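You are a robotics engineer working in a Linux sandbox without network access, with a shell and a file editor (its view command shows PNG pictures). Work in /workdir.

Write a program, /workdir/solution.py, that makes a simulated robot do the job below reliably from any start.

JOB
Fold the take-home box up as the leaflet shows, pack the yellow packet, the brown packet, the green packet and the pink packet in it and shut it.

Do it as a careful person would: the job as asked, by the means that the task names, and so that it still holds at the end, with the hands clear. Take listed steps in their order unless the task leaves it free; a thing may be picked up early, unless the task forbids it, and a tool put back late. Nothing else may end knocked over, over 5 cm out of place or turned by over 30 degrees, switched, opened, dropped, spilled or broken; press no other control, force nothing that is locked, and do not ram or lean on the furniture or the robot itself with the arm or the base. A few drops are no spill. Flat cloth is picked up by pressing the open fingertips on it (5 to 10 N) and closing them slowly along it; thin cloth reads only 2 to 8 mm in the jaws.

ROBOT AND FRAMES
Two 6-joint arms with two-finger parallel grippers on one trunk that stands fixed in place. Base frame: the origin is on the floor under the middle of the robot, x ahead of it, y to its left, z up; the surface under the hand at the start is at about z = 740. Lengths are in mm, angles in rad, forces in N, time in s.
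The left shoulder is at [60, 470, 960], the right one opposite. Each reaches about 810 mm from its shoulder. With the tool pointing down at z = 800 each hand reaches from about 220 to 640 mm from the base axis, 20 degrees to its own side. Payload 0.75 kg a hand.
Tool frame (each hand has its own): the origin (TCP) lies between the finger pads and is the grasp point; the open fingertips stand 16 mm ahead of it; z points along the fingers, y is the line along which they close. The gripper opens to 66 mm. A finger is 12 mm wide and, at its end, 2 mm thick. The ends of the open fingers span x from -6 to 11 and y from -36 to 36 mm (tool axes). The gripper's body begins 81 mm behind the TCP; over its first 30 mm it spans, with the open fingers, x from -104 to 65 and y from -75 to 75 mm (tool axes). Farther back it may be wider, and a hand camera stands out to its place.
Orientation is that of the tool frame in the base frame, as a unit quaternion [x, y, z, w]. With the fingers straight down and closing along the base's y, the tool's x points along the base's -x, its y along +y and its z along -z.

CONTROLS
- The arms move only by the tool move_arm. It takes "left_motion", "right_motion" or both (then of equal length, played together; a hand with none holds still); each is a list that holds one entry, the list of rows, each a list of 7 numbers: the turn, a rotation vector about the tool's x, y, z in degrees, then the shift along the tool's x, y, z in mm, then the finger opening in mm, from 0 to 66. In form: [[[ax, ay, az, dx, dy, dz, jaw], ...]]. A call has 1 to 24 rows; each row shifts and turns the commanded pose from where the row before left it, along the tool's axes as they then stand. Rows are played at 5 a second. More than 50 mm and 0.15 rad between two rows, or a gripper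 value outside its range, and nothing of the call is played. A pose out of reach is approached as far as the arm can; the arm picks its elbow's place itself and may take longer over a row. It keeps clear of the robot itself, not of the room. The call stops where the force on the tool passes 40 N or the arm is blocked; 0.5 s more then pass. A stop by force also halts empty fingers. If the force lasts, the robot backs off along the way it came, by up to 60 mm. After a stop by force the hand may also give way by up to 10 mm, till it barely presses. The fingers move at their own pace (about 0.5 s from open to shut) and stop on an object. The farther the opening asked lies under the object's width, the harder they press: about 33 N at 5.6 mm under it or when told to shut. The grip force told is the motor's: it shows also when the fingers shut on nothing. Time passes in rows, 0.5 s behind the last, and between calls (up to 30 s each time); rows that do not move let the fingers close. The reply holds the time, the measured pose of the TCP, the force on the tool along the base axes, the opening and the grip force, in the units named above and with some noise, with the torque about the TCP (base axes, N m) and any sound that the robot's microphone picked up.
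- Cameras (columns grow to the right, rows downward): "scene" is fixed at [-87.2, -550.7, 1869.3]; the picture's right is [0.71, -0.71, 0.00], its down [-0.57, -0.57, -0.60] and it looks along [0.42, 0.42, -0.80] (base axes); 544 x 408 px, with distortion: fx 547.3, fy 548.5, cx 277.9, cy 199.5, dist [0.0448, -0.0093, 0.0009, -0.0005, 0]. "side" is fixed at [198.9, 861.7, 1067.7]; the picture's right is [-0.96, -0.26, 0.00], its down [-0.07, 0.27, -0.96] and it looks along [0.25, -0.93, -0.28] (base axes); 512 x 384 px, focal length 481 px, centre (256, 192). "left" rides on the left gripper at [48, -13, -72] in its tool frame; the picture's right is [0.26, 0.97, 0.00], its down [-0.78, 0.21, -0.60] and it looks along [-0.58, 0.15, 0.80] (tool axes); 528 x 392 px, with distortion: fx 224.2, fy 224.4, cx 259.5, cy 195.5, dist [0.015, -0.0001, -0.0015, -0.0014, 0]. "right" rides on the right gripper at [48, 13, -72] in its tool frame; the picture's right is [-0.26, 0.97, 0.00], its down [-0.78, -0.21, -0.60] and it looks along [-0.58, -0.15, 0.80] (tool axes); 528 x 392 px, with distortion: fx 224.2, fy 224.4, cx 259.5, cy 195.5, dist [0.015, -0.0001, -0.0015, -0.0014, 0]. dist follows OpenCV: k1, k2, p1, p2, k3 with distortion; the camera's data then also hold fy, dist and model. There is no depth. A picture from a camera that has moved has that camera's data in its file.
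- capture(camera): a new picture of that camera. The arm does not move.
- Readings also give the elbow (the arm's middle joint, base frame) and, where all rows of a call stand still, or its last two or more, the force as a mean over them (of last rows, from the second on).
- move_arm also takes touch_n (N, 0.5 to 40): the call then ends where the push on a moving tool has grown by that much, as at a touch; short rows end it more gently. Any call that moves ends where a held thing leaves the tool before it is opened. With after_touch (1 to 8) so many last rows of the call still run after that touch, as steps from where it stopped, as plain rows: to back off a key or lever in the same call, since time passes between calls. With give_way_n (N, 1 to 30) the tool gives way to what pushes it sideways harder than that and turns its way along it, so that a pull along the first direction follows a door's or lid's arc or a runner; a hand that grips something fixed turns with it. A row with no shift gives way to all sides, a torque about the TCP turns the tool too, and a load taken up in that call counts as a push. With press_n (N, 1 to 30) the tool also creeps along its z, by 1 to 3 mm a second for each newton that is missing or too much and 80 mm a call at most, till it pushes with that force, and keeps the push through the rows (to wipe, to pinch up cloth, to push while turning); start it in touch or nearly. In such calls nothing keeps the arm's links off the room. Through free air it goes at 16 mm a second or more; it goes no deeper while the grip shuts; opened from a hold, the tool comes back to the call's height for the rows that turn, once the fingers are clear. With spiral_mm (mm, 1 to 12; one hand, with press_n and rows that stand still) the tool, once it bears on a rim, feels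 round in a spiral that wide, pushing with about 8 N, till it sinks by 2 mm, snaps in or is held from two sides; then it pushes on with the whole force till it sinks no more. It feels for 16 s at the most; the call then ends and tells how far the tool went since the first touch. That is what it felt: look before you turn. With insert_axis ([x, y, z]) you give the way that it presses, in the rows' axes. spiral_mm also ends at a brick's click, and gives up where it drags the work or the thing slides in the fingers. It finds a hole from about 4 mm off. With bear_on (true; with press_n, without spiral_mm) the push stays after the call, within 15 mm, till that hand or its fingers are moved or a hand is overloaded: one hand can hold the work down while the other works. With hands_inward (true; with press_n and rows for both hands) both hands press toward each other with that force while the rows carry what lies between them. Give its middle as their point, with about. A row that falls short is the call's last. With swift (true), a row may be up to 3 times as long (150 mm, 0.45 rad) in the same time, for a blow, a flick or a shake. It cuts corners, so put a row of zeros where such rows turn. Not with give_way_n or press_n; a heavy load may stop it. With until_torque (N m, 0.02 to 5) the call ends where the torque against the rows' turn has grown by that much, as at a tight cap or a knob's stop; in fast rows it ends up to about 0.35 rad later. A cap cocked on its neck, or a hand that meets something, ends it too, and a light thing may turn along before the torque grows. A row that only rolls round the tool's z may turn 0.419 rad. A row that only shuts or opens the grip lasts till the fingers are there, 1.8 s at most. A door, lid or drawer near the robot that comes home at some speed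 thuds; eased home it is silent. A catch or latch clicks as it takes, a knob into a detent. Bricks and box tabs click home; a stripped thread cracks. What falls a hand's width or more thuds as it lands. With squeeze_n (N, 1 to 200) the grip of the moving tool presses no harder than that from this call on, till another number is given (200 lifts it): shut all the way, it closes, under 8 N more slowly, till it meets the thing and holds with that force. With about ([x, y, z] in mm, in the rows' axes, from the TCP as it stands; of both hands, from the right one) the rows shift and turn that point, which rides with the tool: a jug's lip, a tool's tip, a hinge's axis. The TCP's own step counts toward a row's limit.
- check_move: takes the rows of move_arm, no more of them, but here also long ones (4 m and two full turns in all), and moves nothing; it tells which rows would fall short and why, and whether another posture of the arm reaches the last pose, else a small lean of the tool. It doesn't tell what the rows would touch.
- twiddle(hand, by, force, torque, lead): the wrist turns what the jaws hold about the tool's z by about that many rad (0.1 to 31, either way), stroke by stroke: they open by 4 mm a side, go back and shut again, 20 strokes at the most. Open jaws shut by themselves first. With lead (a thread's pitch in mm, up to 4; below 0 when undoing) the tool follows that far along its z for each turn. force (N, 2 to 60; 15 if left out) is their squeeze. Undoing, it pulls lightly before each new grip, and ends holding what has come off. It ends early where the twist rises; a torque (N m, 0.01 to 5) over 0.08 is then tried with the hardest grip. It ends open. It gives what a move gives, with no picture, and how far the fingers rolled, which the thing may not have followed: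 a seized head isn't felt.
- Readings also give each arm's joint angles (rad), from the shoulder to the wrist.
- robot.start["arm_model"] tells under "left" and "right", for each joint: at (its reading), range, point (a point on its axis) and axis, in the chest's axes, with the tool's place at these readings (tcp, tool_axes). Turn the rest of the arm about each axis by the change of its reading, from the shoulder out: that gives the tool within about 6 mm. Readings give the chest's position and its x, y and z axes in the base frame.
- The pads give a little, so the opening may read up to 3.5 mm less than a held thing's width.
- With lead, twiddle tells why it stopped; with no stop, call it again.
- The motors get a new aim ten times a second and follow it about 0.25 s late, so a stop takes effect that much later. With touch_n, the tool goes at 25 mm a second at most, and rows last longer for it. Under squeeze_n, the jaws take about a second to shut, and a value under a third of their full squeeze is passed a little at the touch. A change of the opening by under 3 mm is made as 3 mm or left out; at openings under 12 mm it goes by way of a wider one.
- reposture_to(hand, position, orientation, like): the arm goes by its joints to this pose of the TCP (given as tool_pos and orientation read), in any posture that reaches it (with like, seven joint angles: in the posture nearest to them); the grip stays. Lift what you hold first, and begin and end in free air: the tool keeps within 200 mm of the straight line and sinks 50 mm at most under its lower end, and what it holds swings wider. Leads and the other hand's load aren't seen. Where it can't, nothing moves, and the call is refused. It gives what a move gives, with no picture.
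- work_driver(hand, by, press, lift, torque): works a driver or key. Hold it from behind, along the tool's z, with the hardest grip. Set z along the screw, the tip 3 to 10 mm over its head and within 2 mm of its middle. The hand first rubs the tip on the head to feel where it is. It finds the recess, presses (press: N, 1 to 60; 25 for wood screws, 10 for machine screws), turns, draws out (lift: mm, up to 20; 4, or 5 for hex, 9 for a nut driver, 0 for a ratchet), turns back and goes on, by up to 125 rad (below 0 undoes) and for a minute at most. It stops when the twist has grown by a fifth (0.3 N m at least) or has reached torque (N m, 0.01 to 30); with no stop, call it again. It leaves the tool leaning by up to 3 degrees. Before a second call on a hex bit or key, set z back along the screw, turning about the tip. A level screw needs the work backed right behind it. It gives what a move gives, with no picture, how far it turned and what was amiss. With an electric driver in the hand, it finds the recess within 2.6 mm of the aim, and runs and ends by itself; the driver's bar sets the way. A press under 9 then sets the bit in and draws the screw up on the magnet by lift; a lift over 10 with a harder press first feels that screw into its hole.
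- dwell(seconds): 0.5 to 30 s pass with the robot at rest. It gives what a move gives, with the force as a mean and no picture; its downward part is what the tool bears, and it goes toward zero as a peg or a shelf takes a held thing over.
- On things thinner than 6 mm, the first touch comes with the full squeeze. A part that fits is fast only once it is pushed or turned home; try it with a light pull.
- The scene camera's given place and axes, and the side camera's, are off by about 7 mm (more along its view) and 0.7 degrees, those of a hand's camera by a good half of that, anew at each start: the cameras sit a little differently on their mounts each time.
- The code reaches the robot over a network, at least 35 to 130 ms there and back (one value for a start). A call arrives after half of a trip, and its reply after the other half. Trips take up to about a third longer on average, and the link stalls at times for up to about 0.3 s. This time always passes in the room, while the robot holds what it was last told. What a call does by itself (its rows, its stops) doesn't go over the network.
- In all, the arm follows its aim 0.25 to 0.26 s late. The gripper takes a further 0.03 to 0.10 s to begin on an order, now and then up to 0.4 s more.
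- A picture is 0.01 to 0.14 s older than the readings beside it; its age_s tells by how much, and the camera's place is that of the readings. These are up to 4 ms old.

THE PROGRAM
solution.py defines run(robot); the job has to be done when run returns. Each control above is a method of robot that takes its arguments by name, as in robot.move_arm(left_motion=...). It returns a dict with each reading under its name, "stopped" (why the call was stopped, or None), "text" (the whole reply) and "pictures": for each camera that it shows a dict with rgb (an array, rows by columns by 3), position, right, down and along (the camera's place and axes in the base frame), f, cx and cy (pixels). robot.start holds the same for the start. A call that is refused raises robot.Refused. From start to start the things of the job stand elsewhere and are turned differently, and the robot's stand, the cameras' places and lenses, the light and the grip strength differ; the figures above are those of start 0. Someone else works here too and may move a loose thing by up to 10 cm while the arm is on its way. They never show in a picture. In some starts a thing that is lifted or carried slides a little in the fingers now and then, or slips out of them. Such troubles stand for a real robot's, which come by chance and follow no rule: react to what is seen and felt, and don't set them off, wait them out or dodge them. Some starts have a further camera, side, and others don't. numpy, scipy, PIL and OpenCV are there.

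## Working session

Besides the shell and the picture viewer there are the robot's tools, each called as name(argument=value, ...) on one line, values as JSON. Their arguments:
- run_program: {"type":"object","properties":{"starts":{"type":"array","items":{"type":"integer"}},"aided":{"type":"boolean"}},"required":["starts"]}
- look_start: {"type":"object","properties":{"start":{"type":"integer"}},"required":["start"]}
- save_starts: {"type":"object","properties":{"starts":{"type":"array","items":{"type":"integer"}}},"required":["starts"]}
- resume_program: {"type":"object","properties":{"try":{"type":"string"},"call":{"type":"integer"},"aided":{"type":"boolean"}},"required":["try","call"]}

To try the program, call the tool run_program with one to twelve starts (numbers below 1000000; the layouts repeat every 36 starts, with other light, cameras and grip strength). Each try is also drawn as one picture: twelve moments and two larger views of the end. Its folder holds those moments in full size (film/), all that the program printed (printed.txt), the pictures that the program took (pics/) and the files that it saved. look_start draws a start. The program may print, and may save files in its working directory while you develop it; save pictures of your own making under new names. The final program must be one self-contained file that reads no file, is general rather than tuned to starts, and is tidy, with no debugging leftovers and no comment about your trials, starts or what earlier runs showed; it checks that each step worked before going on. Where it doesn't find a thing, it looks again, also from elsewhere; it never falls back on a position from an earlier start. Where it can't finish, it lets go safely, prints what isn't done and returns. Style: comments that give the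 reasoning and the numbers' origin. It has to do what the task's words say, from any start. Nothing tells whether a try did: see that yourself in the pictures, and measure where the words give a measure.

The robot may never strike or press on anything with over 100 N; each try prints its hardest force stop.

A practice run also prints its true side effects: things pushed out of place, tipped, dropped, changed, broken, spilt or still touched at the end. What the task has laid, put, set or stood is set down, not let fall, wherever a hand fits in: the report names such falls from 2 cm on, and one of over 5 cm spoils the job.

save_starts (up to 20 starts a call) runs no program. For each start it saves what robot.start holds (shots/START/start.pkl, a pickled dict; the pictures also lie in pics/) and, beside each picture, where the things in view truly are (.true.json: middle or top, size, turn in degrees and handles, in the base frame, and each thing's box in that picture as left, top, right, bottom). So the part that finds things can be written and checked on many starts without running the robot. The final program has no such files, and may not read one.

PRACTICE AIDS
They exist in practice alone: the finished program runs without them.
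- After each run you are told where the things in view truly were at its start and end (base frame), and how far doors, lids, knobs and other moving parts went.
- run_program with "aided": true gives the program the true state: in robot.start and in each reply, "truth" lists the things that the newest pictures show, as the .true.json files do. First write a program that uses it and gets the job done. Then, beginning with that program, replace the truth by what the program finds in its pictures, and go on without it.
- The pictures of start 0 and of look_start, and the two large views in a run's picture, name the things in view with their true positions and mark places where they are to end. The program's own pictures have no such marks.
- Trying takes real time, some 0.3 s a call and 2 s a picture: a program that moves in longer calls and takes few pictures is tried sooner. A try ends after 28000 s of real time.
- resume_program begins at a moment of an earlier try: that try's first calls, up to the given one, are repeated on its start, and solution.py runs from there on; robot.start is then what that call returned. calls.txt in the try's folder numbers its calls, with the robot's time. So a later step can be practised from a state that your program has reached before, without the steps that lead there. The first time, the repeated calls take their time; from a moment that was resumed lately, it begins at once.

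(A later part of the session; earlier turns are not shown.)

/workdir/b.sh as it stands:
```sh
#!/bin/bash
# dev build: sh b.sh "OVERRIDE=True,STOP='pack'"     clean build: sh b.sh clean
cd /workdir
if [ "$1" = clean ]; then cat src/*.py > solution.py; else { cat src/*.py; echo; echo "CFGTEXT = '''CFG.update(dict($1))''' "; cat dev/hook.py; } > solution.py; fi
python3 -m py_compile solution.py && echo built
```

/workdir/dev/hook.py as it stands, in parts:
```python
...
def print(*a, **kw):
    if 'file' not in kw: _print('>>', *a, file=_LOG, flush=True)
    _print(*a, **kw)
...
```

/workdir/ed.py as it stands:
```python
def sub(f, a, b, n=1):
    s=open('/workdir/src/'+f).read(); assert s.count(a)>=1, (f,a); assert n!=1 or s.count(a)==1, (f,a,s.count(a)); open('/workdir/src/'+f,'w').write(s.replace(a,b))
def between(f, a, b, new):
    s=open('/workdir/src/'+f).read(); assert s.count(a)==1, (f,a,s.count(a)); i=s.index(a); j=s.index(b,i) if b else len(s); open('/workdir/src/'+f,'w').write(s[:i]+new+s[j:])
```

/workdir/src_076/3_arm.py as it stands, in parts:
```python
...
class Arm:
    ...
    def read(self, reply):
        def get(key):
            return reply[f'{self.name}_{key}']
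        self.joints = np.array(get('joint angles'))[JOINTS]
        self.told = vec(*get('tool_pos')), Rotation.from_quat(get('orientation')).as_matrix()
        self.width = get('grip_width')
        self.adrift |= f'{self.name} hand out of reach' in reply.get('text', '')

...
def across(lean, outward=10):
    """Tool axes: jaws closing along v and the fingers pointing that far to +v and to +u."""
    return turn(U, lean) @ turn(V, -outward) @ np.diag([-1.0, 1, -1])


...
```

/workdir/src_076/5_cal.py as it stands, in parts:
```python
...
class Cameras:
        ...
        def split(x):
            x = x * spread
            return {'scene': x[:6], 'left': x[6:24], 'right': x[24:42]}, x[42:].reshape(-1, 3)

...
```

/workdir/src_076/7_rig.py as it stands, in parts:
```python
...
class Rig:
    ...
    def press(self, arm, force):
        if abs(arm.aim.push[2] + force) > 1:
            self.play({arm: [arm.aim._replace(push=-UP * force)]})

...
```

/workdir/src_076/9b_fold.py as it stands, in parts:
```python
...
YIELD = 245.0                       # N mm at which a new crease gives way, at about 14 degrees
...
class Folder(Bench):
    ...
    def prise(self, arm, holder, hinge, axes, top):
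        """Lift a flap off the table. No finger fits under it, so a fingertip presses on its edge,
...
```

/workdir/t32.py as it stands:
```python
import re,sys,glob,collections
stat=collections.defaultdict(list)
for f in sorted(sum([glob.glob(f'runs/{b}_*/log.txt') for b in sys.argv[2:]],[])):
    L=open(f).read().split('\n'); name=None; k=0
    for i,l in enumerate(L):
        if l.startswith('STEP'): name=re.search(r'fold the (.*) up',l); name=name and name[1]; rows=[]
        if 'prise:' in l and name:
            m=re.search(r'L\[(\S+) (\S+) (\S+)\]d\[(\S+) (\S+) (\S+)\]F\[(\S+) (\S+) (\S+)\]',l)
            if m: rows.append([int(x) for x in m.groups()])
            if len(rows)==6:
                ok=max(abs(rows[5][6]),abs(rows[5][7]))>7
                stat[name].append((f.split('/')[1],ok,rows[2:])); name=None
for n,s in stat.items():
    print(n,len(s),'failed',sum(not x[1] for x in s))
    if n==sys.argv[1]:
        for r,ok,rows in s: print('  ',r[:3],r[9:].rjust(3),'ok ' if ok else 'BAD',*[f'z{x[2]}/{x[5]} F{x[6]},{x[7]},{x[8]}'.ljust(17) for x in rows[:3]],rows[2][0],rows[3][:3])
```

```bash
cd /workdir && sed -n 1,300p src/9b_fold.py; python3 t32.py 'x' 081 | tail -8
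```

```text
# ------------------------------------------------------------------------------------- folding
# A crease springs back to about 0.57 of the farthest that it was bent, once that was held for
# some seconds; so each is bent well past its place.

SET = 0.57
YIELD = 245.0                       # N mm at which a new crease gives way, at about 14 degrees
# For each short flap: the angles at which it may rest, and how hard it resists at its edge (N).
# The lid's flap has to stay short of square: springing against the front wall, it holds the lid.
Flap = namedtuple('Flap', 'low best high resistance')
FLAPS = {'far side': Flap(83, 89, 96, 6.0), 'near side': Flap(83, 89, 96, 6.0),
         'far wing': Flap(84, 89, 100, 6.0), 'near wing': Flap(84, 89, 100, 6.0),
         'flap': Flap(48, 57, 67, 6.0)}
Hinge = namedtuple('Hinge', 'point out length')


class Folder(Bench):
    def __init__(self, robot):
        super().__init__(robot)
        self.farthest = {}          # how far each short flap has been bent

    def reached(self, arm, hinge):
        """The angle of a flap that the outer finger is pushing, from where that finger is."""
        axes = self.box.axes.T @ arm.pose()[1]
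        tip = self.tip(arm) + finger(axes, hinge.out, arm.width) - hinge.point
        return heading([tip @ hinge.out, tip[2]]) + np.degrees(MID / np.hypot(tip @ hinge.out, tip[2]))

    def prise(self, arm, holder, hinge, axes, top):
        """Lift a flap off the table. No finger fits under it, so a fingertip presses on its edge,
        towards the crease, and takes it up by friction; slowly at first, or it slips."""
        point, out, length = hinge
        lift = YIELD / length
        press = 2.9 * lift          # 1.6 times what friction asks for; more would slide the box
        self.press(holder, 24)
        offset = finger(axes, out, OPEN, corner=True)
        start = point + out * length - UP * MID - offset
        self.rise(arm, 70)
        self.fly({arm: Aim(start + out * 8 + UP * 70, axes, OPEN)})
        self.go(arm, start + out * 8 + UP * 10, step=25, learn=True)
        self.go(arm, Aim(start + out * 8, push=-UP * 6), step=5)
        felt = UP * np.clip(self.tip(arm)[2] - start[2], -4, 4)      # where the table is

        def at(angle, force):
            along, ahead = arc(out, UP, angle)
            return Aim(point + along * length - ahead * MID - offset + felt,
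                       push=ahead * force - along * np.interp(angle, [4, 14], [14, press]))

        down = -UP * (1.5 if out @ (V - U) > 0 else 4)      # going away from its shoulder, it digs in by itself
        arm.lifting = True
        self.go(arm, Aim(start + out * 7 + felt, push=down), Aim(start + felt, push=down - out * 6), step=3, still=0)
        self.play({arm: self.path(arm, *[Aim(start + felt, push=down - out * f) for f in (10, 14)]),
                   holder: self.braced(holder, out * 0.55 * press, 2)})
        arm.lifting = False
        shares = [0, 0.012, 0.024, 0.05, 0.07, 0.11, 0.14, 0.19, 0.24, 0.33, 0.43, 0.52, 0.62, 0.71, 0.81, 0.9]
        forces = lift * np.interp(shares, [0, 0.012, 0.024, 0.05, 0.24, 0.52], [-0.3, 0, 0, 0.2, 0.7, 1])
        self.go(arm, *[at(top * share, force) for share, force in zip(shares, forces)], still=0)
        for _ in range(4):
            tip = self.tip(arm) + offset - felt - point
            radius = np.hypot(tip @ out, tip[2])
            angle = heading([tip @ out, tip[2]]) + np.degrees(MID / length)
            if angle > top - 4 or radius < length - 10:         # there, or slipped off
                break
            lift += min(2, 0.15 * (top - angle))
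            self.go(arm, at(top, lift), still=0)
        self.wait(1)
        self.play({arm: self.path(arm, self.box.local(arm.aim.tip) + out * 12, start + out * 10 + UP * 40),
                   holder: self.braced(holder, NONE)}, still=0)

    def bend(self, arm, holder, hinge, axes, now, top, resistance):
        """Get a finger behind a lifted flap and push it over to `top`; returns how far it went."""
        point, out, length = hinge
        tilt = np.degrees(np.arcsin(-np.sign(axes[:, 1] @ out) * axes[2, 1])) + 4    # of the inner face
        face = arc(UP, out, tilt)[0]
        first = np.clip(now - 5, 12, 40) if now < 45 else now - 22

        def at(angle, extra=0.0):
            # First the flap's edge rides on the finger's face, then the fingertip on the flap.
            along, ahead = arc(out, UP, angle)
            steep = angle >= 90 - tilt
            lap = np.interp(angle, [50, 80], [min(length * np.sin(np.radians(first)) - 3, 12), 9])
            jaw = np.interp(angle, [40, 90], [OPEN, 16])
            if now < 45:
                force = resistance * length / (length - lap * steep) * np.clip((angle - first) / 18, 0, 1)
                inward = np.interp(angle, [30, 65], [8, 0])
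            else:           # a crease that is already bent is soft up to where it was
                force, inward = resistance * np.clip((angle - now) / (now / SET - now), 0, 1), 0
            tip = point + along * length - ahead * MID - (along if steep else face) * lap
            return Aim(tip - finger(axes, out, jaw, angle < 50), axes, jaw, ahead * (force + extra) - along * inward)

        start = at(first)._replace(push=NONE)
        self.rise(arm, 70)
        self.fly({arm: start._replace(tip=start.tip + out * 9 + UP * 60)})
        self.go(arm, start.tip + out * 7, step=15, learn=True)
        self.play({arm: self.path(arm, start._replace(push=-out * 2 * (now < 45)), at(first), step=4),
                   holder: self.braced(holder, out * 5, 4)}, still=0)
        slowly = first + vec(2, 5, 9, 14, 20, 27, 34, 41)
        angles = np.r_[slowly, np.arange(slowly[-1] + 13, top - 26, 14), top - 22, top - 16]
        self.go(arm, *[at(angle) for angle in angles if angle <= top - 16])
        # The rest by feel, since the soft arm is either behind or ahead of its aim.
        aim, extra, angle = top - 16, 0.0, self.reached(arm, hinge)
        gain = 0.1
        for _ in range(9):
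            lack = top - angle
            if lack < 2.5:
                break
            extra += min(5, gain * lack) * (aim >= top)
            aim = min(aim + 0.8 * lack, top)
            self.go(arm, at(aim, extra))
            angle = self.reached(arm, hinge)
            gain = min(0.8, gain * 2) if top - angle > 0.5 * lack else gain
        self.wait(2)
        angle = self.reached(arm, hinge)
        offset = finger(axes, out, 16)
        back = [point + arc(out, UP, a)[0] * (length - 2) - offset for a in np.linspace(top, min(85, SET * top), 4)]
        self.play({arm: self.path(arm, *back, back[-1] + out * 8 + UP * 35), holder: self.braced(holder, NONE)},
                  still=0)
        return angle

    def unbend(self, arm, hinge, axes, now, rest):
        """Push a flap that stands too far in outwards. Coming back from q it rests at 1.37 q + 9."""
        point, out, length = hinge

        def at(angle):
            along, ahead = arc(out, UP, angle)
            return Aim(point + along * (length - 9) + ahead * MID - finger(axes, -out, 30), axes, 30,
                       -ahead * np.interp(now - angle, [0, 35], [0, 3]))

        start, last = at(max(now, 90) + 20), (rest - 9) / 1.37
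        self.rise(arm, 70)
        self.fly({arm: start._replace(tip=start.tip + UP * 50)})
        self.go(arm, start, step=20, learn=True)
        self.go(arm, *[at(angle) for angle in np.linspace(now, last, 6)])
        self.wait(2)
        self.go(arm, at(now), start, still=0)

    def raise_flap(self, name):
        """Take a side, a wing or the lid's flap a stage nearer to its angle."""
        left, right, flap, panel = self.left, self.right, FLAPS[name], PANELS[name]
        side = name.endswith('side')
        spot, over = ((5, -5), 20) if side else ((0, 200), 240)
        if not right.holding:
            self.rise(left, 75)
            self.fly({left: viewing(leaning(40, 90), 0, over + 30, 250)})
        if self.hold(right, *spot, leaning(35, -85) if side else leaning(36, -92), 20):
            self.look()
        now = self.box[name]
        # The push goes through the holding fingertips, or the box would turn about them; the
        # hands then pass each other by a finger's breadth.
        u, v = self.tip(right)[:2] + [0, 17 if now < 10 else 35]
        if name == 'flap':
            point, axes = vec(u, *panel.crease[1:]), across(-12, 15)
        else:
            s = panel.out[0]
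            point, axes = vec(panel.crease[0], v, MID), turn(V, 7 * s) @ leaning(30 if s > 0 else 20, 90)
        hinge = Hinge(point, panel.out, panel.length)
        if now < 10:
            self.expect(name, 16, 0, 40)
            self.prise(left, right, hinge, axes, 44)
        elif now < flap.low:
            self.expect(name, flap.best, 10, 115)
            for ear in ('front ear', 'back ear') if side else ():
                ear = name.replace('side', ear)
                self.expect(ear, self.box[ear] or -38, -60, 110)    # the table bends it back
            top = flap.best / SET
            if now > 45:
                top = min(self.farthest.get(name, now / SET) + (flap.best - now) / SET, 168)
            self.farthest[name] = self.bend(left, right, hinge, axes, now, top, flap.resistance)
        else:
            self.expect(name, flap.best, 30, 125)
            self.unbend(left, hinge, axes, now, flap.best)
        self.watch(left, 40, over, 230, name)

    def fold_ear(self, name):
        """Pinch an ear from above and swing it in about its crease. Pushing wouldn't do, as the
        side that carries it is softer than it is."""
        front = 'front' in name
        arm, holder = (self.right, self.left) if front else (self.left, self.right)
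        view = arm, 30, -112 if front else 112, 235, name
        if front and not holder.holding:
            self.stand_by(arm)
        if self.hold(holder, 0, *((45, leaning(33, 90)) if front else (-50, leaning(35, -90))), 12) or name in self.doubts:
            self.watch(*view)
        side = PANELS[PANELS[name].parent]
        up, inward = arc(side.out, UP, 88)
        foot = vec(side.crease[0], *PANELS[name].crease[1:])

        def at(angle, sign):
            along, ahead = arc(PANELS[name].out, inward, angle)
            return Aim(foot + up * 27 + along * 36, np.c_[np.cross(sign * ahead, -up), sign * ahead, -up])

        # Of the two ways round for the jaws, take the one that keeps the wrist off its stops.
        # Even so it can't follow an ear that is bent far back: the shutting jaws bring that in.
        now = self.box[name]
        angles = np.linspace(max(now, -15), 150, 12)
        sign = min((1, -1), key=lambda s: abs(arm.posture(self.to_room(at(angles.mean(), s), arm.aim))[0][5]))
        start = at(angles[0], sign)._replace(tip=at((now + angles[0]) / 2, sign).tip)
        self.expect(name, 85, -60, 115)
        self.rise(arm, 80)
        self.fly({arm: start._replace(tip=start.tip + UP * 55, jaw=56 if angles[0] < 50 else 36)})
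        self.go(arm, start, step=15, learn=True)
        self.go(arm, at(angles[0], sign)._replace(jaw=0), still=3)
        if arm.width > 0.5:
            self.go(arm, *[at(angle, sign) for angle in angles[1:]])
            self.wait(2.5)
            self.go(arm, *[at(angle, sign) for angle in np.linspace(150, 98, 5)[1:]], still=0)
        self.grip(arm, 24)
        self.watch(*view)

    def front_edge(self):
        """From the front's lowest crease to the middle of its free edge."""
        edge = self.box.outlines()[NAMES.index('inner wall')][2:].mean(0)
        return self.box.local(edge) - PANELS['front wall'].crease

    def rolled(self):
        return self.box['wall top'] + self.box['inner wall']

    def fold_front(self):
        """Take the front a stage on: off the table, up, or over the ears and home."""
        left, right = self.left, self.right
        if not left.holding:
            self.stand_by(right)
        if self.hold(left, 0, 38, leaning(33, 90), 19 if self.box['front wall'] < 25 else 12):
            self.watch(right, 30, -90, 220, 'front wall')
        wall, rolled, edge = self.box['front wall'], self.rolled(), self.front_edge()
        hinge = Hinge(PANELS['front wall'].crease, -V, norm(edge))
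        if edge[2] < 45 and rolled < 55 or wall < 15:
            self.expect('front wall', 2 if edge[2] < 8 else 45, 0, 75)
            self.expect('inner wall', 8, -3, 30)
            self.box['wall top'] = 8
            if edge[2] < 8:     # pressed on its edge, the front curls at its two weak creases
                self.prise(right, left, Hinge(PANELS['wall top'].crease, -V, 46.6), across(8, 8), 9, 3.5, 52)
            else:
                self.raise_front(hinge)
            self.watch(right, 30, -90, 220, 'front wall')
            return
        # Let go, the wall springs back to about 50 degrees, unless its tabs are in their slots.
        standing, self.clicks = wall > 80, 0
        self.expect('front wall', 89, 42, 95)
        self.expect('inner wall', 90, 0, 100)
        self.box['wall top'] = 90
        if standing:
            self.fly({right: Aim(vec(0, -76, 70), across(0), 36)})
        else:
            self.roll_front(hinge, heading([-edge[1], edge[2]]), wall, rolled)
        self.lock_front()
        if self.clicks or standing:
            # A press on the wall's top seats the tabs fully.
            self.go(right, Aim(vec(0, -81, 62), across(0), 0), still=2)
            self.go(right, vec(0, -81, 48), Aim(vec(0, -81, 46), push=-UP * 18), step=5, still=2)
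        self.watch(right, 30, -55, 220, 'front wall')
        if self.box['front wall'] > 80 and (self.clicks >= 2 or standing):
            self.box.lock()

    def raise_front(self, hinge):
        (point, out, length), axes = hinge, across(14, 15)
        offset, aims = finger(axes, out, OPEN), []
        for angle in range(10, 105, 12):
            (along, ahead), face = arc(out, UP, angle), arc(out, UP, max(angle, 72))[0]
            aims.append(Aim(point + along * length - ahead * MID - face * np.interp(angle, [10, 60], [11, 20]) - offset,
                            push=ahead * 3 - along * max(0, (60 - angle) / 12)))
        self.fly({self.right: Aim(point + out * (length + 9) + UP * 60 - offset, axes, OPEN)})
        self.go(self.right, point + out * (length + 7) + UP * 4 - offset, step=15, learn=True)
        self.go(self.right, *aims, still=8)
        self.go(self.right, aims[-1].tip + UP * 25 + out * 5, still=0)

    def roll_front(self, hinge, chord, wall, rolled):
        """Stand the front up against the ears and roll its upper part down behind them: the inner
        finger turns it over while the outer one keeps the wall upright."""
        arm, (point, out, length), axes = self.right, hinge, across(42)
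        # The inner wall's angle from flat, how far along it the inner finger pushes, the hand's
        # lean, and the opening that keeps the outer finger at the wall, 10 mm under its top. Pushed
        # nearer its edge at first, it would curl away under the finger with the wall still slanting.
        stages = [(90, 15, 42, 43), (105, 18, 42, 46), (120, 21, 44, 49), (135, 24, 45, 46),
                  (150, 27, 39, 45), (165, 29, 29, 45), (180, 29, 20, 42), (195, 29, 14, 39),
                  (210, 29, 8, 35), (225, 29, 4, 31)]
        if rolled < 55:     # still straight enough for the inner finger to push it up
            jaw, side, radii, first = 43, V, np.linspace(length - 11, 63, 6), chord - 15
        else:               # it passes under the inner finger while the outer one pushes the wall
            jaw, side, radii, first, stages = OPEN, out, [35] * 6, wall - 25, stages[4:]
        aims = []
        for angle, radius in zip(np.linspace(first, 90, 6), radii):
            along, ahead = arc(out, UP, angle)
            tip = point + along * radius - ahead * 3
            opening = np.clip((tip[2] - 6) * 1.5, 0, jaw) if side is V else jaw     # clear of the table
            aims.append(Aim(tip - finger(axes, side, opening), axes, opening,
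                            ahead * (4 if side is V else 6) * (angle > first + 15)))
        self.fly({arm: aims[0]._replace(tip=vec(0, aims[0].tip[1] - 15, 105))})
        self.go(arm, aims[0].tip - V * 5, learn=True)
        self.go(arm, *aims[1:])
        aims = []
        for angle, radius, lean, jaw in stages:
            along, ahead = arc(out, UP, angle)
            crease = point + UP * 43.1 + out * MID + arc(out, UP, min(angle, 180))[0] * 6.7
            push = vec(0, np.interp(angle, [90, 120, 150, 180], [4, 4.5, 2.5, 0]), 8 * ahead[2])
            if rolled >= 55:    # only the outer finger has to push, until the inner one gets there
                push = V * 5 + UP * push[2] * np.clip((angle - 80 - min(rolled, 115)) / 30, 0, 1)
            tip = crease + along * radius - ahead * 2.5
            aims.append(Aim(tip - finger(across(lean), V, jaw), across(lean), jaw, push))
        if rolled >= 55:        # the jaws are quicker than the arm, and mustn't shove the box
near side 12 failed 0
far side 12 failed 0
```

```bash
cd /workdir && awk '/def prise/,/def bend/' good_075.py; python3 -c "import pyflakes" ; python3 -c "import pylint"
```

```text
    def prise(self, arm, holder, hinge, axes, press, lift, top):
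        """Lift a flap off the table. No finger fits under it, so the inner face of one presses on
        its edge, towards the crease, and takes it up by friction; slowly at first, or it slips."""
        point, out, length = hinge
        offset = finger(axes, out, OPEN, corner=True)
        start = point + out * length - UP * MID - offset
        self.rise(arm, 70)
        self.fly({arm: Aim(start + out * 8 + UP * 70, axes, OPEN)})
        self.go(arm, start + out * 8 + UP * 10, step=25, learn=True)
        self.go(arm, Aim(start + out * 8, push=-UP * 6), step=5)
        felt = UP * np.clip(self.tip(arm)[2] - start[2], -4, 4)      # where the table is

        def at(angle, force):
            along, ahead = arc(out, UP, angle)
            return Aim(point + along * length - ahead * MID - offset + felt,
                       push=ahead * force - along * np.interp(angle, [8, 18], [14, press]))

        down = -UP * (1.5 if out @ (V - U) > 0 else 4)      # going away from its shoulder, it digs in by itself
        arm.lifting = True
        self.go(arm, Aim(start + out * 7 + felt, push=down), Aim(start + felt, push=down - out * 6), step=3, still=0)
        self.play({arm: self.path(arm, *[Aim(start + felt, push=down - out * f) for f in (10, 15)]),
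                   holder: self.braced(holder, out * 0.55 * press, 2)})
        arm.lifting = False
        shares = [0, 0.012, 0.024, 0.05, 0.07, 0.11, 0.14, 0.19, 0.24, 0.33, 0.43, 0.52, 0.62, 0.71, 0.81, 0.9]
        forces = lift * np.interp(shares, [0, 0.012, 0.024, 0.05, 0.24, 0.52], [-0.3, 0, 0, 0.2, 0.7, 1])
        self.go(arm, *[at(top * share, force) for share, force in zip(shares, forces)], still=0)
        for _ in range(4):
            tip = self.tip(arm) + offset - felt - point
            radius = np.hypot(tip @ out, tip[2])
            angle = heading([tip @ out, tip[2]]) + np.degrees(MID / length)
            if angle > top - 4 or radius < length - 10:         # there, or slipped off
                break
            lift += min(2, 0.15 * (top - angle))
            self.go(arm, at(top, lift), still=0)
        self.wait(1)
        self.play({arm: self.path(arm, self.box.local(arm.aim.tip) + out * 12, start + out * 10 + UP * 40),
                   holder: self.braced(holder, NONE)}, still=0)

    def bend(self, arm, holder, hinge, axes, now, top, resistance):Traceback (most recent call last):
  File "<string>", line 1, in <module>
    import pyflakes
ModuleNotFoundError: No module named 'pyflakes'
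Traceback (most recent call last):
  File "<string>", line 1, in <module>
    import pylint
ModuleNotFoundError: No module named 'pylint'
```

```bash
cd /workdir && cat > e.py <<'EOF'
from ed import sub, between
f='9b_fold.py'
sub(f, "def prise(self, arm, holder, hinge, axes, top):", "def prise(self, arm, holder, hinge, axes, lift, top):")
sub(f, """        lift = YIELD / length
""", "")
sub(f, """        self.press(holder, 24)
""", "")
sub(f, """            self.prise(left, right, hinge, axes, 44)
""", """            self.press(right, 24)
            self.prise(left, right, hinge, axes, YIELD / panel.length, 44)
""")
sub(f, "across(8, 8), 9, 3.5, 52)", "across(8, 8), 3.3, 52)")
EOF
python3 e.py && cat > chk.py <<'EOF'
"""static check: calls to own functions/methods match their signatures; unknown names; unused definitions; long lines"""
import ast,sys,builtins,glob,collections,re
src=''.join(open(f).read() for f in sorted(glob.glob('/workdir/src/*.py'))); tree=ast.parse(src)
funcs=collections.defaultdict(list); meths=collections.defaultdict(list)
for n in tree.body:
    if isinstance(n,ast.FunctionDef): funcs[n.name].append(n)
    if isinstance(n,ast.ClassDef):
        for m in n.body:
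            if isinstance(m,ast.FunctionDef):
                meths[m.name].append(m)
                if m.name=='__init__': funcs[n.name].append(m)
def ok(d,c,skip):
    a=d.args; names=[x.arg for x in a.args][skip:]; req=names[:len(names)-len(a.defaults)]
    if any(isinstance(x,ast.Starred) for x in c.args): return True
    if len(c.args)>len(names) and not a.vararg: return False
    given=set(names[:len(c.args)])|{k.arg for k in c.keywords}
    if not a.kwarg and any(k.arg and k.arg not in names+[x.arg for x in a.kwonlyargs] for k in c.keywords): return False
    return all(r in given for r in req)
for c in ast.walk(tree):
    if isinstance(c,ast.Call):
        if isinstance(c.func,ast.Name) and c.func.id in funcs:
            if not any(ok(d,c,d.name=='__init__') for d in funcs[c.func.id]): print('BAD CALL',c.lineno,ast.unparse(c)[:90])
        elif isinstance(c.func,ast.Attribute) and c.func.attr in meths and not ast.unparse(c.func.value).startswith(('np','cv2','self.robot')):
            if not any(ok(d,c,1) for d in meths[c.func.attr]): print('BAD METHOD?',c.lineno,ast.unparse(c)[:90])
stored={n.id for n in ast.walk(tree) if isinstance(n,ast.Name) and not isinstance(n.ctx,ast.Load)}|{a.arg for a in ast.walk(tree) if isinstance(a,ast.arg)}|{n.name for n in ast.walk(tree) if isinstance(n,(ast.FunctionDef,ast.ClassDef,ast.ExceptHandler))}|{(a.asname or a.name) for a in ast.walk(tree) if isinstance(a,ast.alias)}|set(dir(builtins))
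loaded={n.id for n in ast.walk(tree) if isinstance(n,ast.Name) and isinstance(n.ctx,ast.Load)}
attrs={n.attr for n in ast.walk(tree) if isinstance(n,ast.Attribute) and isinstance(n.ctx,ast.Load)}
print('unknown',loaded-stored)
print('unused',{n for n in stored-set(dir(builtins))-loaded-attrs if n and not n.startswith('_')})
own={n.attr for n in ast.walk(tree) if isinstance(n,ast.Attribute) and isinstance(n.ctx,ast.Store)}
print('unused attrs',own-attrs)
print('unknown self.',{n.attr for n in ast.walk(tree) if isinstance(n,ast.Attribute) and ast.unparse(n.value)=='self'}-own-set(meths)-stored)
import symtable
def walk(t):
    for s in t.get_symbols():
        if t.get_type()=='function' and s.is_global() and s.get_name() not in top and not hasattr(builtins,s.get_name()): print('UNDEFINED',t.get_name(),s.get_name())
    for k in t.get_children(): walk(k)
T=symtable.symtable(src,'s','exec'); top={s.get_name() for s in T.get_symbols() if s.is_assigned() or s.is_imported()}; walk(T)
print('lines',src.count('\n'),'longer than 120:',sum(len(l)>120 for l in src.split('\n')))
EOF
python3 chk.py; grep -n STEP runs/081_start120/log.txt | tail -1 | cut -c1-80;  sh b.sh "RUN='081_start120',CALL=262,MAX=8"
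```

```text
unknown set()
unused {'run'}
unused attrs set()
unknown self. set()
lines 2352 longer than 120: 6
343:STEP call 261 t429 fold the front wall | T[373 3 0] ns=88 nfe=85 nbe=85 fs=8
built
```

```bash
cd /workdir && sh b.sh "RUN='081_start120',CALL=261,MAX=8"
```

```text
built
```

resume_program(try="081_start120", call=261, aided=true)

```text
start 120: the program ran to its end; ended at 952 s after 335 calls; force stops 0; side effects: none; picture: runs/082_start120/film.png
truly, at the start (base frame, mm): take-home box middle [405.0, 101.0, 742.0], turned -4.0 degrees; packet middle [300.0, -185.0, 752.0], turned -100.0 degrees; take-home box inside top [405.0, 103.0, 743.0], turned -4.0 degrees; packet middle [456.0, -198.0, 752.0], turned 90.0 degrees; packet middle [550.0, -82.0, 752.0], turned 70.0 degrees; packet middle [643.0, -242.0, 752.0], turned -49.0 degrees; take-home box left side middle [292.0, 108.0, 742.0], turned to -0.0 degrees (shut 90.0, open 0.0); take-home box left back ear middle [299.0, 216.0, 742.0], turned to 0.0 degrees (shut 90.0, open 0.0); take-home box left front ear middle [285.0, -2.0, 742.0], turned to -0.0 degrees (shut 90.0, open 0.0); take-home box back wall middle [412.0, 209.0, 742.0], turned to -0.1 degrees (shut 90.0, open 0.0); take-home box front wall middle [398.0, -7.0, 742.0], turned to -0.0 degrees (shut 90.0, open 0.0); take-home box wall top middle [397.0, -32.0, 742.0], turned to 0.0 degrees (shut 90.0, open 0.0); take-home box inner wall middle [395.0, -56.0, 742.0], turned to 0.0 degrees (shut 90.0, open 0.0); take-home box right side middle [518.0, 94.0, 742.0], turned to -0.0 degrees (shut 90.0, open 0.0); take-home box right back ear middle [524.0, 202.0, 742.0], turned to 0.0 degrees (shut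 90.0, open 0.0); take-home box right front ear middle [511.0, -16.0, 742.0], turned to -0.0 degrees (shut 90.0, open 0.0)
truly, at the end (base frame, mm): take-home box middle [374.0, -85.0, 741.0], turned -1.0 degrees; packet middle [434.0, -79.0, 755.0], turned -92.0 degrees; take-home box inside top [374.0, -83.0, 743.0], turned -1.0 degrees; packet middle [397.0, -84.0, 755.0], turned 89.0 degrees; packet middle [361.0, -81.0, 755.0], turned 88.0 degrees; packet middle [320.0, -79.0, 755.0], turned -95.0 degrees; take-home box wall top middle [372.0, -168.0, 785.0], turned to 86.0 degrees (shut 90.0, open 0.0); take-home box front wall middle [372.0, -172.0, 763.0], turned to 89.3 degrees (shut 90.0, open 0.0); take-home box right front ear middle [436.0, -170.0, 763.0], turned to 89.5 degrees (shut 90.0, open 0.0); take-home box inner wall middle [372.0, -164.0, 764.0], turned to 93.1 degrees (shut 90.0, open 0.0); take-home box lid flap middle [372.0, -160.0, 761.0], turned to 84.4 degrees (shut 90.0, open 0.0); take-home box left front ear middle [307.0, -167.0, 763.0], turned to 89.5 degrees (shut 90.0, open 0.0); take-home box lid middle [374.0, -78.0, 781.0], turned to 95.1 degrees (shut 90.0, open 0.0); take-home box right side middle [465.0, -87.0, 763.0], turned to 90.1 degrees (shut 90.0, open 0.0); take-home box right lid wing middle [460.0, -82.0, 765.0], turned to 93.1 degrees (shut 90.0, open 0.0); take-home box left side middle [282.0, -83.0, 763.0], turned to 89.6 degrees (shut 90.0, open 0.0)
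truly, parts that move: take-home box left side turns from 90 (shut) to 0 (open) degrees: -0 at the start, -0 to 159.1 on the way, 89.6 at the end; take-home box left back ear turns from 90 (shut) to 0 (open) degrees: 0 at the start, -73.2 to 150.5 on the way, 89.3 at the end; take-home box left front ear turns from 90 (shut) to 0 (open) degrees: -0 at the start, -73.2 to 150.2 on the way, 89.5 at the end; take-home box back wall turns from 90 (shut) to 0 (open) degrees: -0.1 at the start, -0.7 to 90.6 on the way, 87.2 at the end; take-home box front wall turns from 90 (shut) to 0 (open) degrees: -0 at the start, -0.1 to 90.7 on the way, 89.3 at the end; take-home box wall top turns from 90 (shut) to 0 (open) degrees: 0 at the start, 0 to 98.2 on the way, 86 at the end; take-home box inner wall turns from 90 (shut) to 0 (open) degrees: 0 at the start, 0 to 109.9 on the way, 93.1 at the end; take-home box right side turns from 90 (shut) to 0 (open) degrees: -0 at the start, -0 to 160.7 on the way, 90.1 at the end
The box is folded, packed and shut.
calls 596 t952 steps 41 last: None | T[374 -85 -1] ns=90 nfe=90 nbe=89 fs=90 ffe=90 fbe=89 fw=89 wt=86 iw=93 bw=87 l=95 nwg=92 fwg=93 fl=84
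```

```bash
cd /workdir && ls runs | tail -2; python3 lg.py 082_start120 | grep -v PACKET | cut -c1-170 | head -50
```

```text
081_start131
082_start120
STEP call 261 t429 fold the front wall 
  LOOK 268 q=0.71 [380.1 5.2 0.9] err[7.1 2.2 0.9] ns=87 nfe=86 nbe=82(85) fs=88 ffe=85 fbe=80(84)
  LOOK 281 q=0.78 [379.1 7.3 1.0] err[6.1 3.3 0.7] fw=7(-0)* wt=2(13)*
STEP call 281 t458 fold the front wall 
  LOOK 288 q=0.76 [378.9 8.3 1.3] err[5.9 4.3 0.9] fw=42 wt=8(15) iw=8
STEP call 288 t473 fold the front wall 
     !! 297 stopped in row 3 (right hand): the held thing left the tool; the commanded pose is now the measured one ['stopped in r
  LOOK 321 q=0.67 [379.1 7.2 0.7] err[6.1 4.2 0.7] fw=89 wt=95(70)* iw=95(108)*
STEP call 321 t525 fold the front wall 
     !! 326 stopped in row 3 (right hand): the held thing left the tool; the commanded pose is now the measured one ['stopped in r
     !! 334 None ['heard: click, click']
  LOOK 343 q=0.69 [380.2 7.8 1.0] err[6.2 4.8 0.7] wt=95(85)*
STEP call 343 t559 slide the tray into reach 
  LOOK 355 q=0.75 [386.1 -72.6 -0.0] err[7.1 3.4 0.9] nfe=90 ffe=90 wt=84
STEP call 355 t580 fold the far wing up 
  LOOK 361 q=0.68 [385.9 -73.6 -0.0] err[6.9 3.4 0.6] 
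  LOOK 374 q=0.64 [385.0 -74.8 0.0] err[7.0 3.2 0.9] fwg=16(23)
  LOOK 377 q=0.63 [384.8 -74.5 -0.0] err[6.8 3.5 0.8] 
  LOOK 380 q=0.71 [385.6 -75.0 -0.1] err[7.6 3.0 0.6] fwg=20(23)
STEP call 380 t613 fold the far wing up 
  LOOK 392 q=0.68 [384.9 -75.3 0.1] err[6.9 2.7 0.9] fwg=91(94)
STEP call 392 t633 fold the near wing up 
  LOOK 405 q=0.68 [385.8 -75.8 -0.9] err[6.8 3.2 0.7] nwg=29
STEP call 405 t653 fold the near wing up 
  LOOK 418 q=0.64 [385.7 -75.8 -0.9] err[6.7 3.2 0.8] nwg=92
STEP call 418 t674 fold the flap up 
  LOOK 431 q=0.67 [385.3 -75.5 -1.3] err[7.3 4.5 0.7] fl=42
STEP call 431 t696 fold the flap up 
  LOOK 442 q=0.66 [385.2 -75.4 -1.3] err[7.2 4.6 0.6] fl=56
STEP call 442 t718 raise the lid 
  LOOK 449 q=0.75 [385.2 -74.1 -1.3] err[7.2 4.9 0.5] 
  LOOK 460 q=0.68 [384.8 -77.2 -1.1] err[7.8 1.8 0.5] bw=19
STEP call 460 t748 raise the lid 
  LOOK 469 q=0.62 [384.7 -78.6 -1.0] err[7.7 1.4 0.8] bw=41 l=4? fwg=95?
STEP call 469 t768 look into the tray 
  LOOK 474 q=0.60 [384.5 -76.2 -0.9] err[7.5 3.8 0.7] 
STEP call 474 t774 pack the yellow packet 
  LOOK 486 q=0.56 [384.6 -75.8 -0.9] err[7.6 4.2 0.7] nbe=86?
  SLIP 489 Grasp(lean=20, skew=0, tilt=0, offset=0, opening=54)
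STEP call 491 t798 look into the tray 
  LOOK 495 q=0.58 [388.3 -77.3 0.0] err[7.3 3.7 0.9] 
STEP call 495 t800 pack the brown packet 
  LOOK 507 q=0.64 [388.2 -77.3 -0.0] err[7.2 3.7 0.9] 
  SLIP 510 Grasp(lean=10, skew=0, tilt=0, offset=0, opening=54)
STEP call 512 t825 look into the tray 
  LOOK 517 q=0.60 [388.4 -77.2 0.0] err[7.4 3.8 0.9] 
STEP call 517 t832 pack the green packet 
  LOOK 529 q=0.60 [387.9 -76.6 -0.0] err[6.9 4.4 0.9] 
  SLIP 532 Grasp(lean=20, skew=0, tilt=0, offset=0, opening=54)
STEP call 534 t854 look into the tray 
```

```bash
cd /workdir && for r in runs/076_start1{09,10,11,12,13,14,15,16,18,19}; do grep -A40 -m1 'STEP.*front wall' $r/log.txt | grep STEP | sed -n 2p | grep -o 'fw=.*\|wt=.*' ; done; python3 lg.py 082_start120 288 322 | cut -c1-200 | head -40; sh b.sh "MAX=8"
```

```text
wt=13 iw=2
wt=14 iw=5
wt=16 iw=6
wt=16 iw=5
wt=16 iw=3
wt=12
wt=15 iw=7
wt=17 iw=6
wt=14 iw=3
wt=12 iw=6
  LOOK 288 q=0.76 [378.9 8.3 1.3] err[5.9 4.3 0.9] fw=42 wt=8(15) iw=8
  PACKET 288 yellow [293 -211 151] 0.68 err[11 2 1] z12 tilt0
  PACKET 288 brown [469 -230 -0] 0.59 err[9 6 1] z12 tilt0
  PACKET 288 green [585 -131 45] 0.95 err[7 7 1] z12 tilt0
  PACKET 288 pink [651 -234 132] 0.96 err[8 8 1] z12 tilt0
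STEP call 288 t473 fold the front wall 
289 t475 press:1133    
290 t479 roll_front:1967 R[0 -183 107]d[0 0 2]F[3 2 -2]w45   
291 t480 roll_front:1968 R[-1 -176 24]d[-1 -3 -5]F[-2 -2 2]w45   
292 t482 roll_front:1969 R[-3 -103 51]d[-3 3 1]F[-4 -4 3]w45  nfe=89 ffe=89 fw=85 wt=19 
293 t484 roll_front:1982 R[-3 -87 48]d[-3 -2 -3]F[-3 -7 5]w45  ffe=91 fw=91 wt=32 iw=13 
294 t486 roll_front:1982 L[-1 34 7]d[-2 3 1]F[0 -1 16]w0 R[-2 -77 36]d[-2 -5 -4]F[-2 -5 5]w42  nfe=94 ffe=95 wt=82 iw=17 
295 t487 roll_front:1982 R[-1 -74 26]d[-1 1 2]F[-4 -4 6]w31  ns=90 nfe=92 fs=90 ffe=92 wt=98 iw=30 
296 t489 lock_front:1987 R[1 -70 16]d[1 2 6]F[-4 -5 6]w36  iw=39 
     !! 297 stopped in row 3 (right hand): the held thing left the tool; the commanded pose is now the measured one ['stopped in r
297 t491 lock_front:1989 L[-1 34 7]d[-2 3 1]F[-1 2 7]w0 R[2 -75 14]d[2 0 4]F[1 1 5]w25  nfe=90 ffe=90 iw=55 
298 t492 lock_front:1989 L[-1 33 7]d[-2 2 2]F[-3 4 18]w0   
299 t494 lock_front:1989 R[1 -77 12]d[1 1 2]F[4 7 -6]w22  fw=88 iw=61 
300 t495 lock_front:1989   wt=95 iw=64 
301 t496 lock_front:1989  T[372 4 0] wt=93 iw=67 
302 t498 lock_front:1995 R[0 -82 14]d[0 0 4]F[4 6 -6]w15  wt=77 iw=92 
303 t500 lock_front:1995 R[1 -81 15]d[1 1 5]F[-6 -8 4]w14 T[372 3 0] fw=90 wt=74 iw=96 
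304 t502 lock_front:1995 R[1 -83 15]d[1 -1 5]F[0 0 -1]w12  wt=70 iw=104 
305 t504 lock_front:1995 R[1 -83 15]d[1 -1 5]F[-7 -7 6]w12   
306 t506 lock_front:1995 R[1 -82 16]d[1 0 6]F[3 5 -4]w14   
307 t508 lock_front:1995 R[1 -83 15]d[1 -1 5]F[-6 -9 5]w11  iw=106 
308 t509 press:1133    
309 t510 lock_front:1997  T[372 3 -0]  
310 t511 lock_front:2001 R[1 -84 14]d[1 -2 6]F[0 -4 16]w11   
311 t513 lock_front:2001    
312 t514 lock_front:2001 R[2 -84 10]d[2 -2 2]F[3 1 15]w11   
313 t515 lock_front:2001    
314 t516 lock_front:2001 R[1 -84 7]d[1 -2 -1]F[5 4 15]w11   
315 t518 lock_front:2002 R[0 -84 7]d[-1 0 0]F[1 0 -8]w9 T[373 3 0] iw=109 
316 t519 lock_front:2003 R[2 -82 13]d[2 2 6]F[3 5 -2]w28   
317 t520 lock_front:2004 R[-1 -82 64]d[-1 2 2]F[-1 -1 -2]w28   
318 t521 hover:1388 R[-1 -82 77]d[-1 2 2]F[-1 -1 -2]w28   
319 t525 hover:1390 R[0 -103 119]d[0 1 5]F[4 4 -1]w66   
  LOOK 321 q=0.67 [379.1 7.2 0.7] err[6.1 4.2 0.7] fw=89 wt=95(70)* iw=95(108)*
  PACKET 321 yellow [293 -210 151] 0.84 err[11 3 1] z12 tilt0
built
```

run_program(starts=[132,133,134,135,136,137,138,139,140,141,142,143], aided=true)

```text
start 132: the program ran to its end; ended at 1090 s after 635 calls; force stops 0; side effects: none; picture: runs/083_start132/film.png
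truly, at the start (base frame, mm): take-home box middle [459.0, 153.0, 742.0], turned 19.0 degrees; packet middle [425.0, -81.0, 752.0], turned 4.0 degrees; take-home box inside top [459.0, 155.0, 743.0], turned 19.0 degrees; packet middle [415.0, -190.0, 752.0], turned -81.0 degrees; packet middle [535.0, -141.0, 752.0], turned 81.0 degrees; packet middle [676.0, -177.0, 752.0], turned 91.0 degrees; take-home box left side middle [352.0, 117.0, 742.0], turned to -0.0 degrees (shut 90.0, open 0.0); take-home box left front ear middle [388.0, 13.0, 742.0], turned to -0.0 degrees (shut 90.0, open 0.0); take-home box left back ear middle [318.0, 219.0, 742.0], turned to 0.0 degrees (shut 90.0, open 0.0); take-home box inner wall middle [510.0, 4.0, 742.0], turned to 0.0 degrees (shut 90.0, open 0.0); take-home box wall top middle [502.0, 27.0, 742.0], turned to 0.0 degrees (shut 90.0, open 0.0); take-home box front wall middle [494.0, 51.0, 742.0], turned to -0.0 degrees (shut 90.0, open 0.0); take-home box back wall middle [424.0, 256.0, 742.0], turned to -0.1 degrees (shut 90.0, open 0.0); take-home box left lid wing middle [292.0, 323.0, 741.0], turned to 0.0 degrees (shut 90.0, open 0.0); take-home box lid middle [391.0, 353.0, 741.0], turned to 0.1 degrees (shut 90.0, open 0.0)
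truly, at the end (base frame, mm): take-home box middle [376.0, -74.0, 741.0], turned 0.0 degrees; packet middle [433.0, -66.0, 755.0], turned 90.0 degrees; take-home box inside top [376.0, -72.0, 743.0], turned 0.0 degrees; packet middle [395.0, -63.0, 755.0], turned -90.0 degrees; packet middle [361.0, -69.0, 755.0], turned 92.0 degrees; packet middle [319.0, -74.0, 755.0], turned 90.0 degrees; take-home box wall top middle [377.0, -157.0, 785.0], turned to 82.1 degrees (shut 90.0, open 0.0); take-home box front wall middle [377.0, -161.0, 763.0], turned to 89.4 degrees (shut 90.0, open 0.0); take-home box right front ear middle [441.0, -157.0, 763.0], turned to 89.6 degrees (shut 90.0, open 0.0); take-home box inner wall middle [377.0, -154.0, 764.0], turned to 96.9 degrees (shut 90.0, open 0.0); take-home box lid flap middle [377.0, -149.0, 761.0], turned to 84.3 degrees (shut 90.0, open 0.0); take-home box left front ear middle [312.0, -157.0, 763.0], turned to 89.5 degrees (shut 90.0, open 0.0); take-home box lid middle [376.0, -67.0, 781.0], turned to 95.1 degrees (shut 90.0, open 0.0); take-home box right side middle [468.0, -73.0, 763.0], turned to 90.1 degrees (shut 90.0, open 0.0); take-home box right lid wing middle [463.0, -69.0, 765.0], turned to 91.7 degrees (shut 90.0, open 0.0); take-home box left side middle [285.0, -74.0, 763.0], turned to 89.6 degrees (shut 90.0, open 0.0)
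truly, parts that move: take-home box left side turns from 90 (shut) to 0 (open) degrees: -0 at the start, -1 to 158.6 on the way, 89.6 at the end; take-home box left front ear turns from 90 (shut) to 0 (open) degrees: -0 at the start, -71.7 to 149.7 on the way, 89.5 at the end; take-home box left back ear turns from 90 (shut) to 0 (open) degrees: 0 at the start, -71.7 to 150.7 on the way, 89.3 at the end; take-home box inner wall turns from 90 (shut) to 0 (open) degrees: 0 at the start, 0 to 109.4 on the way, 96.9 at the end; take-home box wall top turns from 90 (shut) to 0 (open) degrees: 0 at the start, 0 to 98.4 on the way, 82.1 at the end; take-home box front wall turns from 90 (shut) to 0 (open) degrees: -0 at the start, -0.2 to 90.7 on the way, 89.4 at the end; take-home box back wall turns from 90 (shut) to 0 (open) degrees: -0.1 at the start, -0.2 to 90.6 on the way, 87.2 at the end; take-home box left lid wing turns from 90 (shut) to 0 (open) degrees: 0 at the start, -2.5 to 163.1 on the way, 92 at the end
The box is folded, packed and shut.
calls 635 t1090 steps 44 last: None | T[376 -74 0] ns=90 nfe=90 nbe=89 fs=90 ffe=90 fbe=89 fw=89 wt=82 iw=97 bw=87 l=95 nwg=92 fwg=92 fl=84

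start 133: the program ran to its end; ended at 986 s after 598 calls; force stops 1, the hardest at 40 N; side effects: none; picture: runs/083_start133/film.png
truly, at the start (base frame, mm): take-home box middle [497.0, 193.0, 741.0], turned 6.0 degrees; packet middle [332.0, -127.0, 752.0], turned -124.0 degrees; take-home box inside top [497.0, 195.0, 743.0], turned 6.0 degrees; packet middle [424.0, -94.0, 752.0], turned -98.0 degrees; packet middle [491.0, -124.0, 752.0], turned -90.0 degrees; packet middle [555.0, -84.0, 752.0], turned 91.0 degrees; take-home box left side middle [384.0, 182.0, 741.0], turned to 0.0 degrees (shut 90.0, open 0.0); take-home box left front ear middle [395.0, 72.0, 741.0], turned to -0.0 degrees (shut 90.0, open 0.0); take-home box left back ear middle [374.0, 289.0, 741.0], turned to 0.0 degrees (shut 90.0, open 0.0); take-home box inner wall middle [513.0, 36.0, 741.0], turned to 0.0 degrees (shut 90.0, open 0.0); take-home box front wall middle [508.0, 85.0, 741.0], turned to -0.0 degrees (shut 90.0, open 0.0); take-home box back wall middle [486.0, 301.0, 741.0], turned to -0.0 degrees (shut 90.0, open 0.0); take-home box wall top middle [510.0, 61.0, 741.0], turned to -0.0 degrees (shut 90.0, open 0.0); take-home box left lid wing middle [373.0, 396.0, 741.0], turned to 0.0 degrees (shut 90.0, open 0.0); take-home box lid middle [476.0, 403.0, 741.0], turned to 0.0 degrees (shut 90.0, open 0.0); take-home box right side middle [610.0, 204.0, 741.0], turned to 0.0 degrees (shut 90.0, open 0.0)
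truly, at the end (base frame, mm): take-home box middle [400.0, -84.0, 741.0], turned -2.0 degrees; packet middle [457.0, -86.0, 755.0], turned -92.0 degrees; take-home box inside top [400.0, -82.0, 743.0], turned -2.0 degrees; packet middle [424.0, -80.0, 755.0], turned 88.0 degrees; packet middle [386.0, -79.0, 755.0], turned -91.0 degrees; packet middle [345.0, -83.0, 755.0], turned 88.0 degrees; take-home box wall top middle [397.0, -168.0, 785.0], turned to 88.0 degrees (shut 90.0, open 0.0); take-home box front wall middle [397.0, -171.0, 763.0], turned to 89.3 degrees (shut 90.0, open 0.0); take-home box inner wall middle [397.0, -164.0, 764.0], turned to 91.1 degrees (shut 90.0, open 0.0); take-home box right front ear middle [461.0, -170.0, 763.0], turned to 89.5 degrees (shut 90.0, open 0.0); take-home box lid flap middle [397.0, -159.0, 761.0], turned to 84.4 degrees (shut 90.0, open 0.0); take-home box left front ear middle [332.0, -165.0, 763.0], turned to 89.5 degrees (shut 90.0, open 0.0); take-home box lid middle [400.0, -77.0, 781.0], turned to 95.1 degrees (shut 90.0, open 0.0); take-home box right side middle [492.0, -88.0, 763.0], turned to 89.8 degrees (shut 90.0, open 0.0); take-home box right lid wing middle [487.0, -83.0, 765.0], turned to 89.9 degrees (shut 90.0, open 0.0); take-home box left side middle [308.0, -80.0, 763.0], turned to 89.6 degrees (shut 90.0, open 0.0)
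truly, parts that move: take-home box left side turns from 90 (shut) to 0 (open) degrees: 0 at the start, 0 to 159.2 on the way, 89.6 at the end; take-home box left front ear turns from 90 (shut) to 0 (open) degrees: -0 at the start, -73.5 to 149.2 on the way, 89.5 at the end; take-home box left back ear turns from 90 (shut) to 0 (open) degrees: 0 at the start, -73.4 to 150.4 on the way, 89.3 at the end; take-home box inner wall turns from 90 (shut) to 0 (open) degrees: 0 at the start, 0 to 109 on the way, 91.1 at the end; take-home box front wall turns from 90 (shut) to 0 (open) degrees: -0 at the start, -0.1 to 90.7 on the way, 89.3 at the end; take-home box back wall turns from 90 (shut) to 0 (open) degrees: -0 at the start, -0.6 to 90.6 on the way, 87.2 at the end; take-home box wall top turns from 90 (shut) to 0 (open) degrees: -0 at the start, -0 to 98.4 on the way, 88 at the end; take-home box left lid wing turns from 90 (shut) to 0 (open) degrees: 0 at the start, 0 to 160.8 on the way, 90.6 at the end
Trouble when trying to fold the far wing up: stopped in row 16 (right hand): the force on the tool passed its limit at 40 N (the readings are from after the stop); the commanded pose is now the measured one
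The box is folded, packed and shut.
calls 598 t986 steps 42 last: None | T[400 -84 -2] ns=90 nfe=90 nbe=89 fs=90 ffe=90 fbe=89 fw=89 wt=88 iw=91 bw=87 l=95 nwg=91 fwg=90 fl=84

start 134: the program ran to its end; ended at 955 s after 552 calls; force stops 0; side effects: none; picture: runs/083_start134/film.png
truly, at the start (base frame, mm): take-home box middle [354.0, 75.0, 741.0], turned 5.0 degrees; packet middle [329.0, -146.0, 754.0], turned -90.0 degrees; take-home box inside top [353.0, 77.0, 743.0], turned 5.0 degrees; packet middle [383.0, -187.0, 752.0], turned -91.0 degrees; packet middle [438.0, -243.0, 752.0], turned 90.0 degrees; packet middle [558.0, -193.0, 752.0], turned -85.0 degrees; take-home box front wall middle [364.0, -33.0, 741.0], turned to -0.0 degrees (shut 90.0, open 0.0); take-home box left side middle [241.0, 65.0, 741.0], turned to 0.0 degrees (shut 90.0, open 0.0); take-home box back wall middle [344.0, 183.0, 741.0], turned to -0.0 degrees (shut 90.0, open 0.0); take-home box right side middle [466.0, 85.0, 741.0], turned to 0.0 degrees (shut 90.0, open 0.0); take-home box wall top middle [366.0, -58.0, 741.0], turned to -0.0 degrees (shut 90.0, open 0.0); take-home box left front ear middle [251.0, -45.0, 741.0], turned to -0.0 degrees (shut 90.0, open 0.0); take-home box left back ear middle [231.0, 172.0, 741.0], turned to 0.0 degrees (shut 90.0, open 0.0); take-home box inner wall middle [368.0, -82.0, 741.0], turned to -0.0 degrees (shut 90.0, open 0.0); take-home box right front ear middle [476.0, -24.0, 741.0], turned to -0.0 degrees (shut 90.0, open 0.0); take-home box right back ear middle [456.0, 193.0, 741.0], turned to 0.0 degrees (shut 90.0, open 0.0)
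truly, at the end (base frame, mm): take-home box middle [387.0, -81.0, 741.0], turned 0.0 degrees; packet middle [445.0, -77.0, 755.0], turned -90.0 degrees; take-home box inside top [387.0, -79.0, 743.0], turned 0.0 degrees; packet middle [408.0, -75.0, 755.0], turned 91.0 degrees; packet middle [369.0, -74.0, 755.0], turned -90.0 degrees; packet middle [332.0, -82.0, 755.0], turned -89.0 degrees; take-home box wall top middle [388.0, -164.0, 785.0], turned to 82.0 degrees (shut 90.0, open 0.0); take-home box front wall middle [388.0, -168.0, 763.0], turned to 89.4 degrees (shut 90.0, open 0.0); take-home box inner wall middle [388.0, -160.0, 764.0], turned to 97.0 degrees (shut 90.0, open 0.0); take-home box right front ear middle [452.0, -164.0, 763.0], turned to 89.5 degrees (shut 90.0, open 0.0); take-home box lid flap middle [388.0, -156.0, 761.0], turned to 84.5 degrees (shut 90.0, open 0.0); take-home box left front ear middle [323.0, -165.0, 763.0], turned to 89.5 degrees (shut 90.0, open 0.0); take-home box lid middle [387.0, -74.0, 781.0], turned to 95.1 degrees (shut 90.0, open 0.0); take-home box right side middle [479.0, -80.0, 763.0], turned to 89.6 degrees (shut 90.0, open 0.0); take-home box right lid wing middle [474.0, -75.0, 765.0], turned to 90.8 degrees (shut 90.0, open 0.0); take-home box left side middle [296.0, -81.0, 763.0], turned to 89.9 degrees (shut 90.0, open 0.0)
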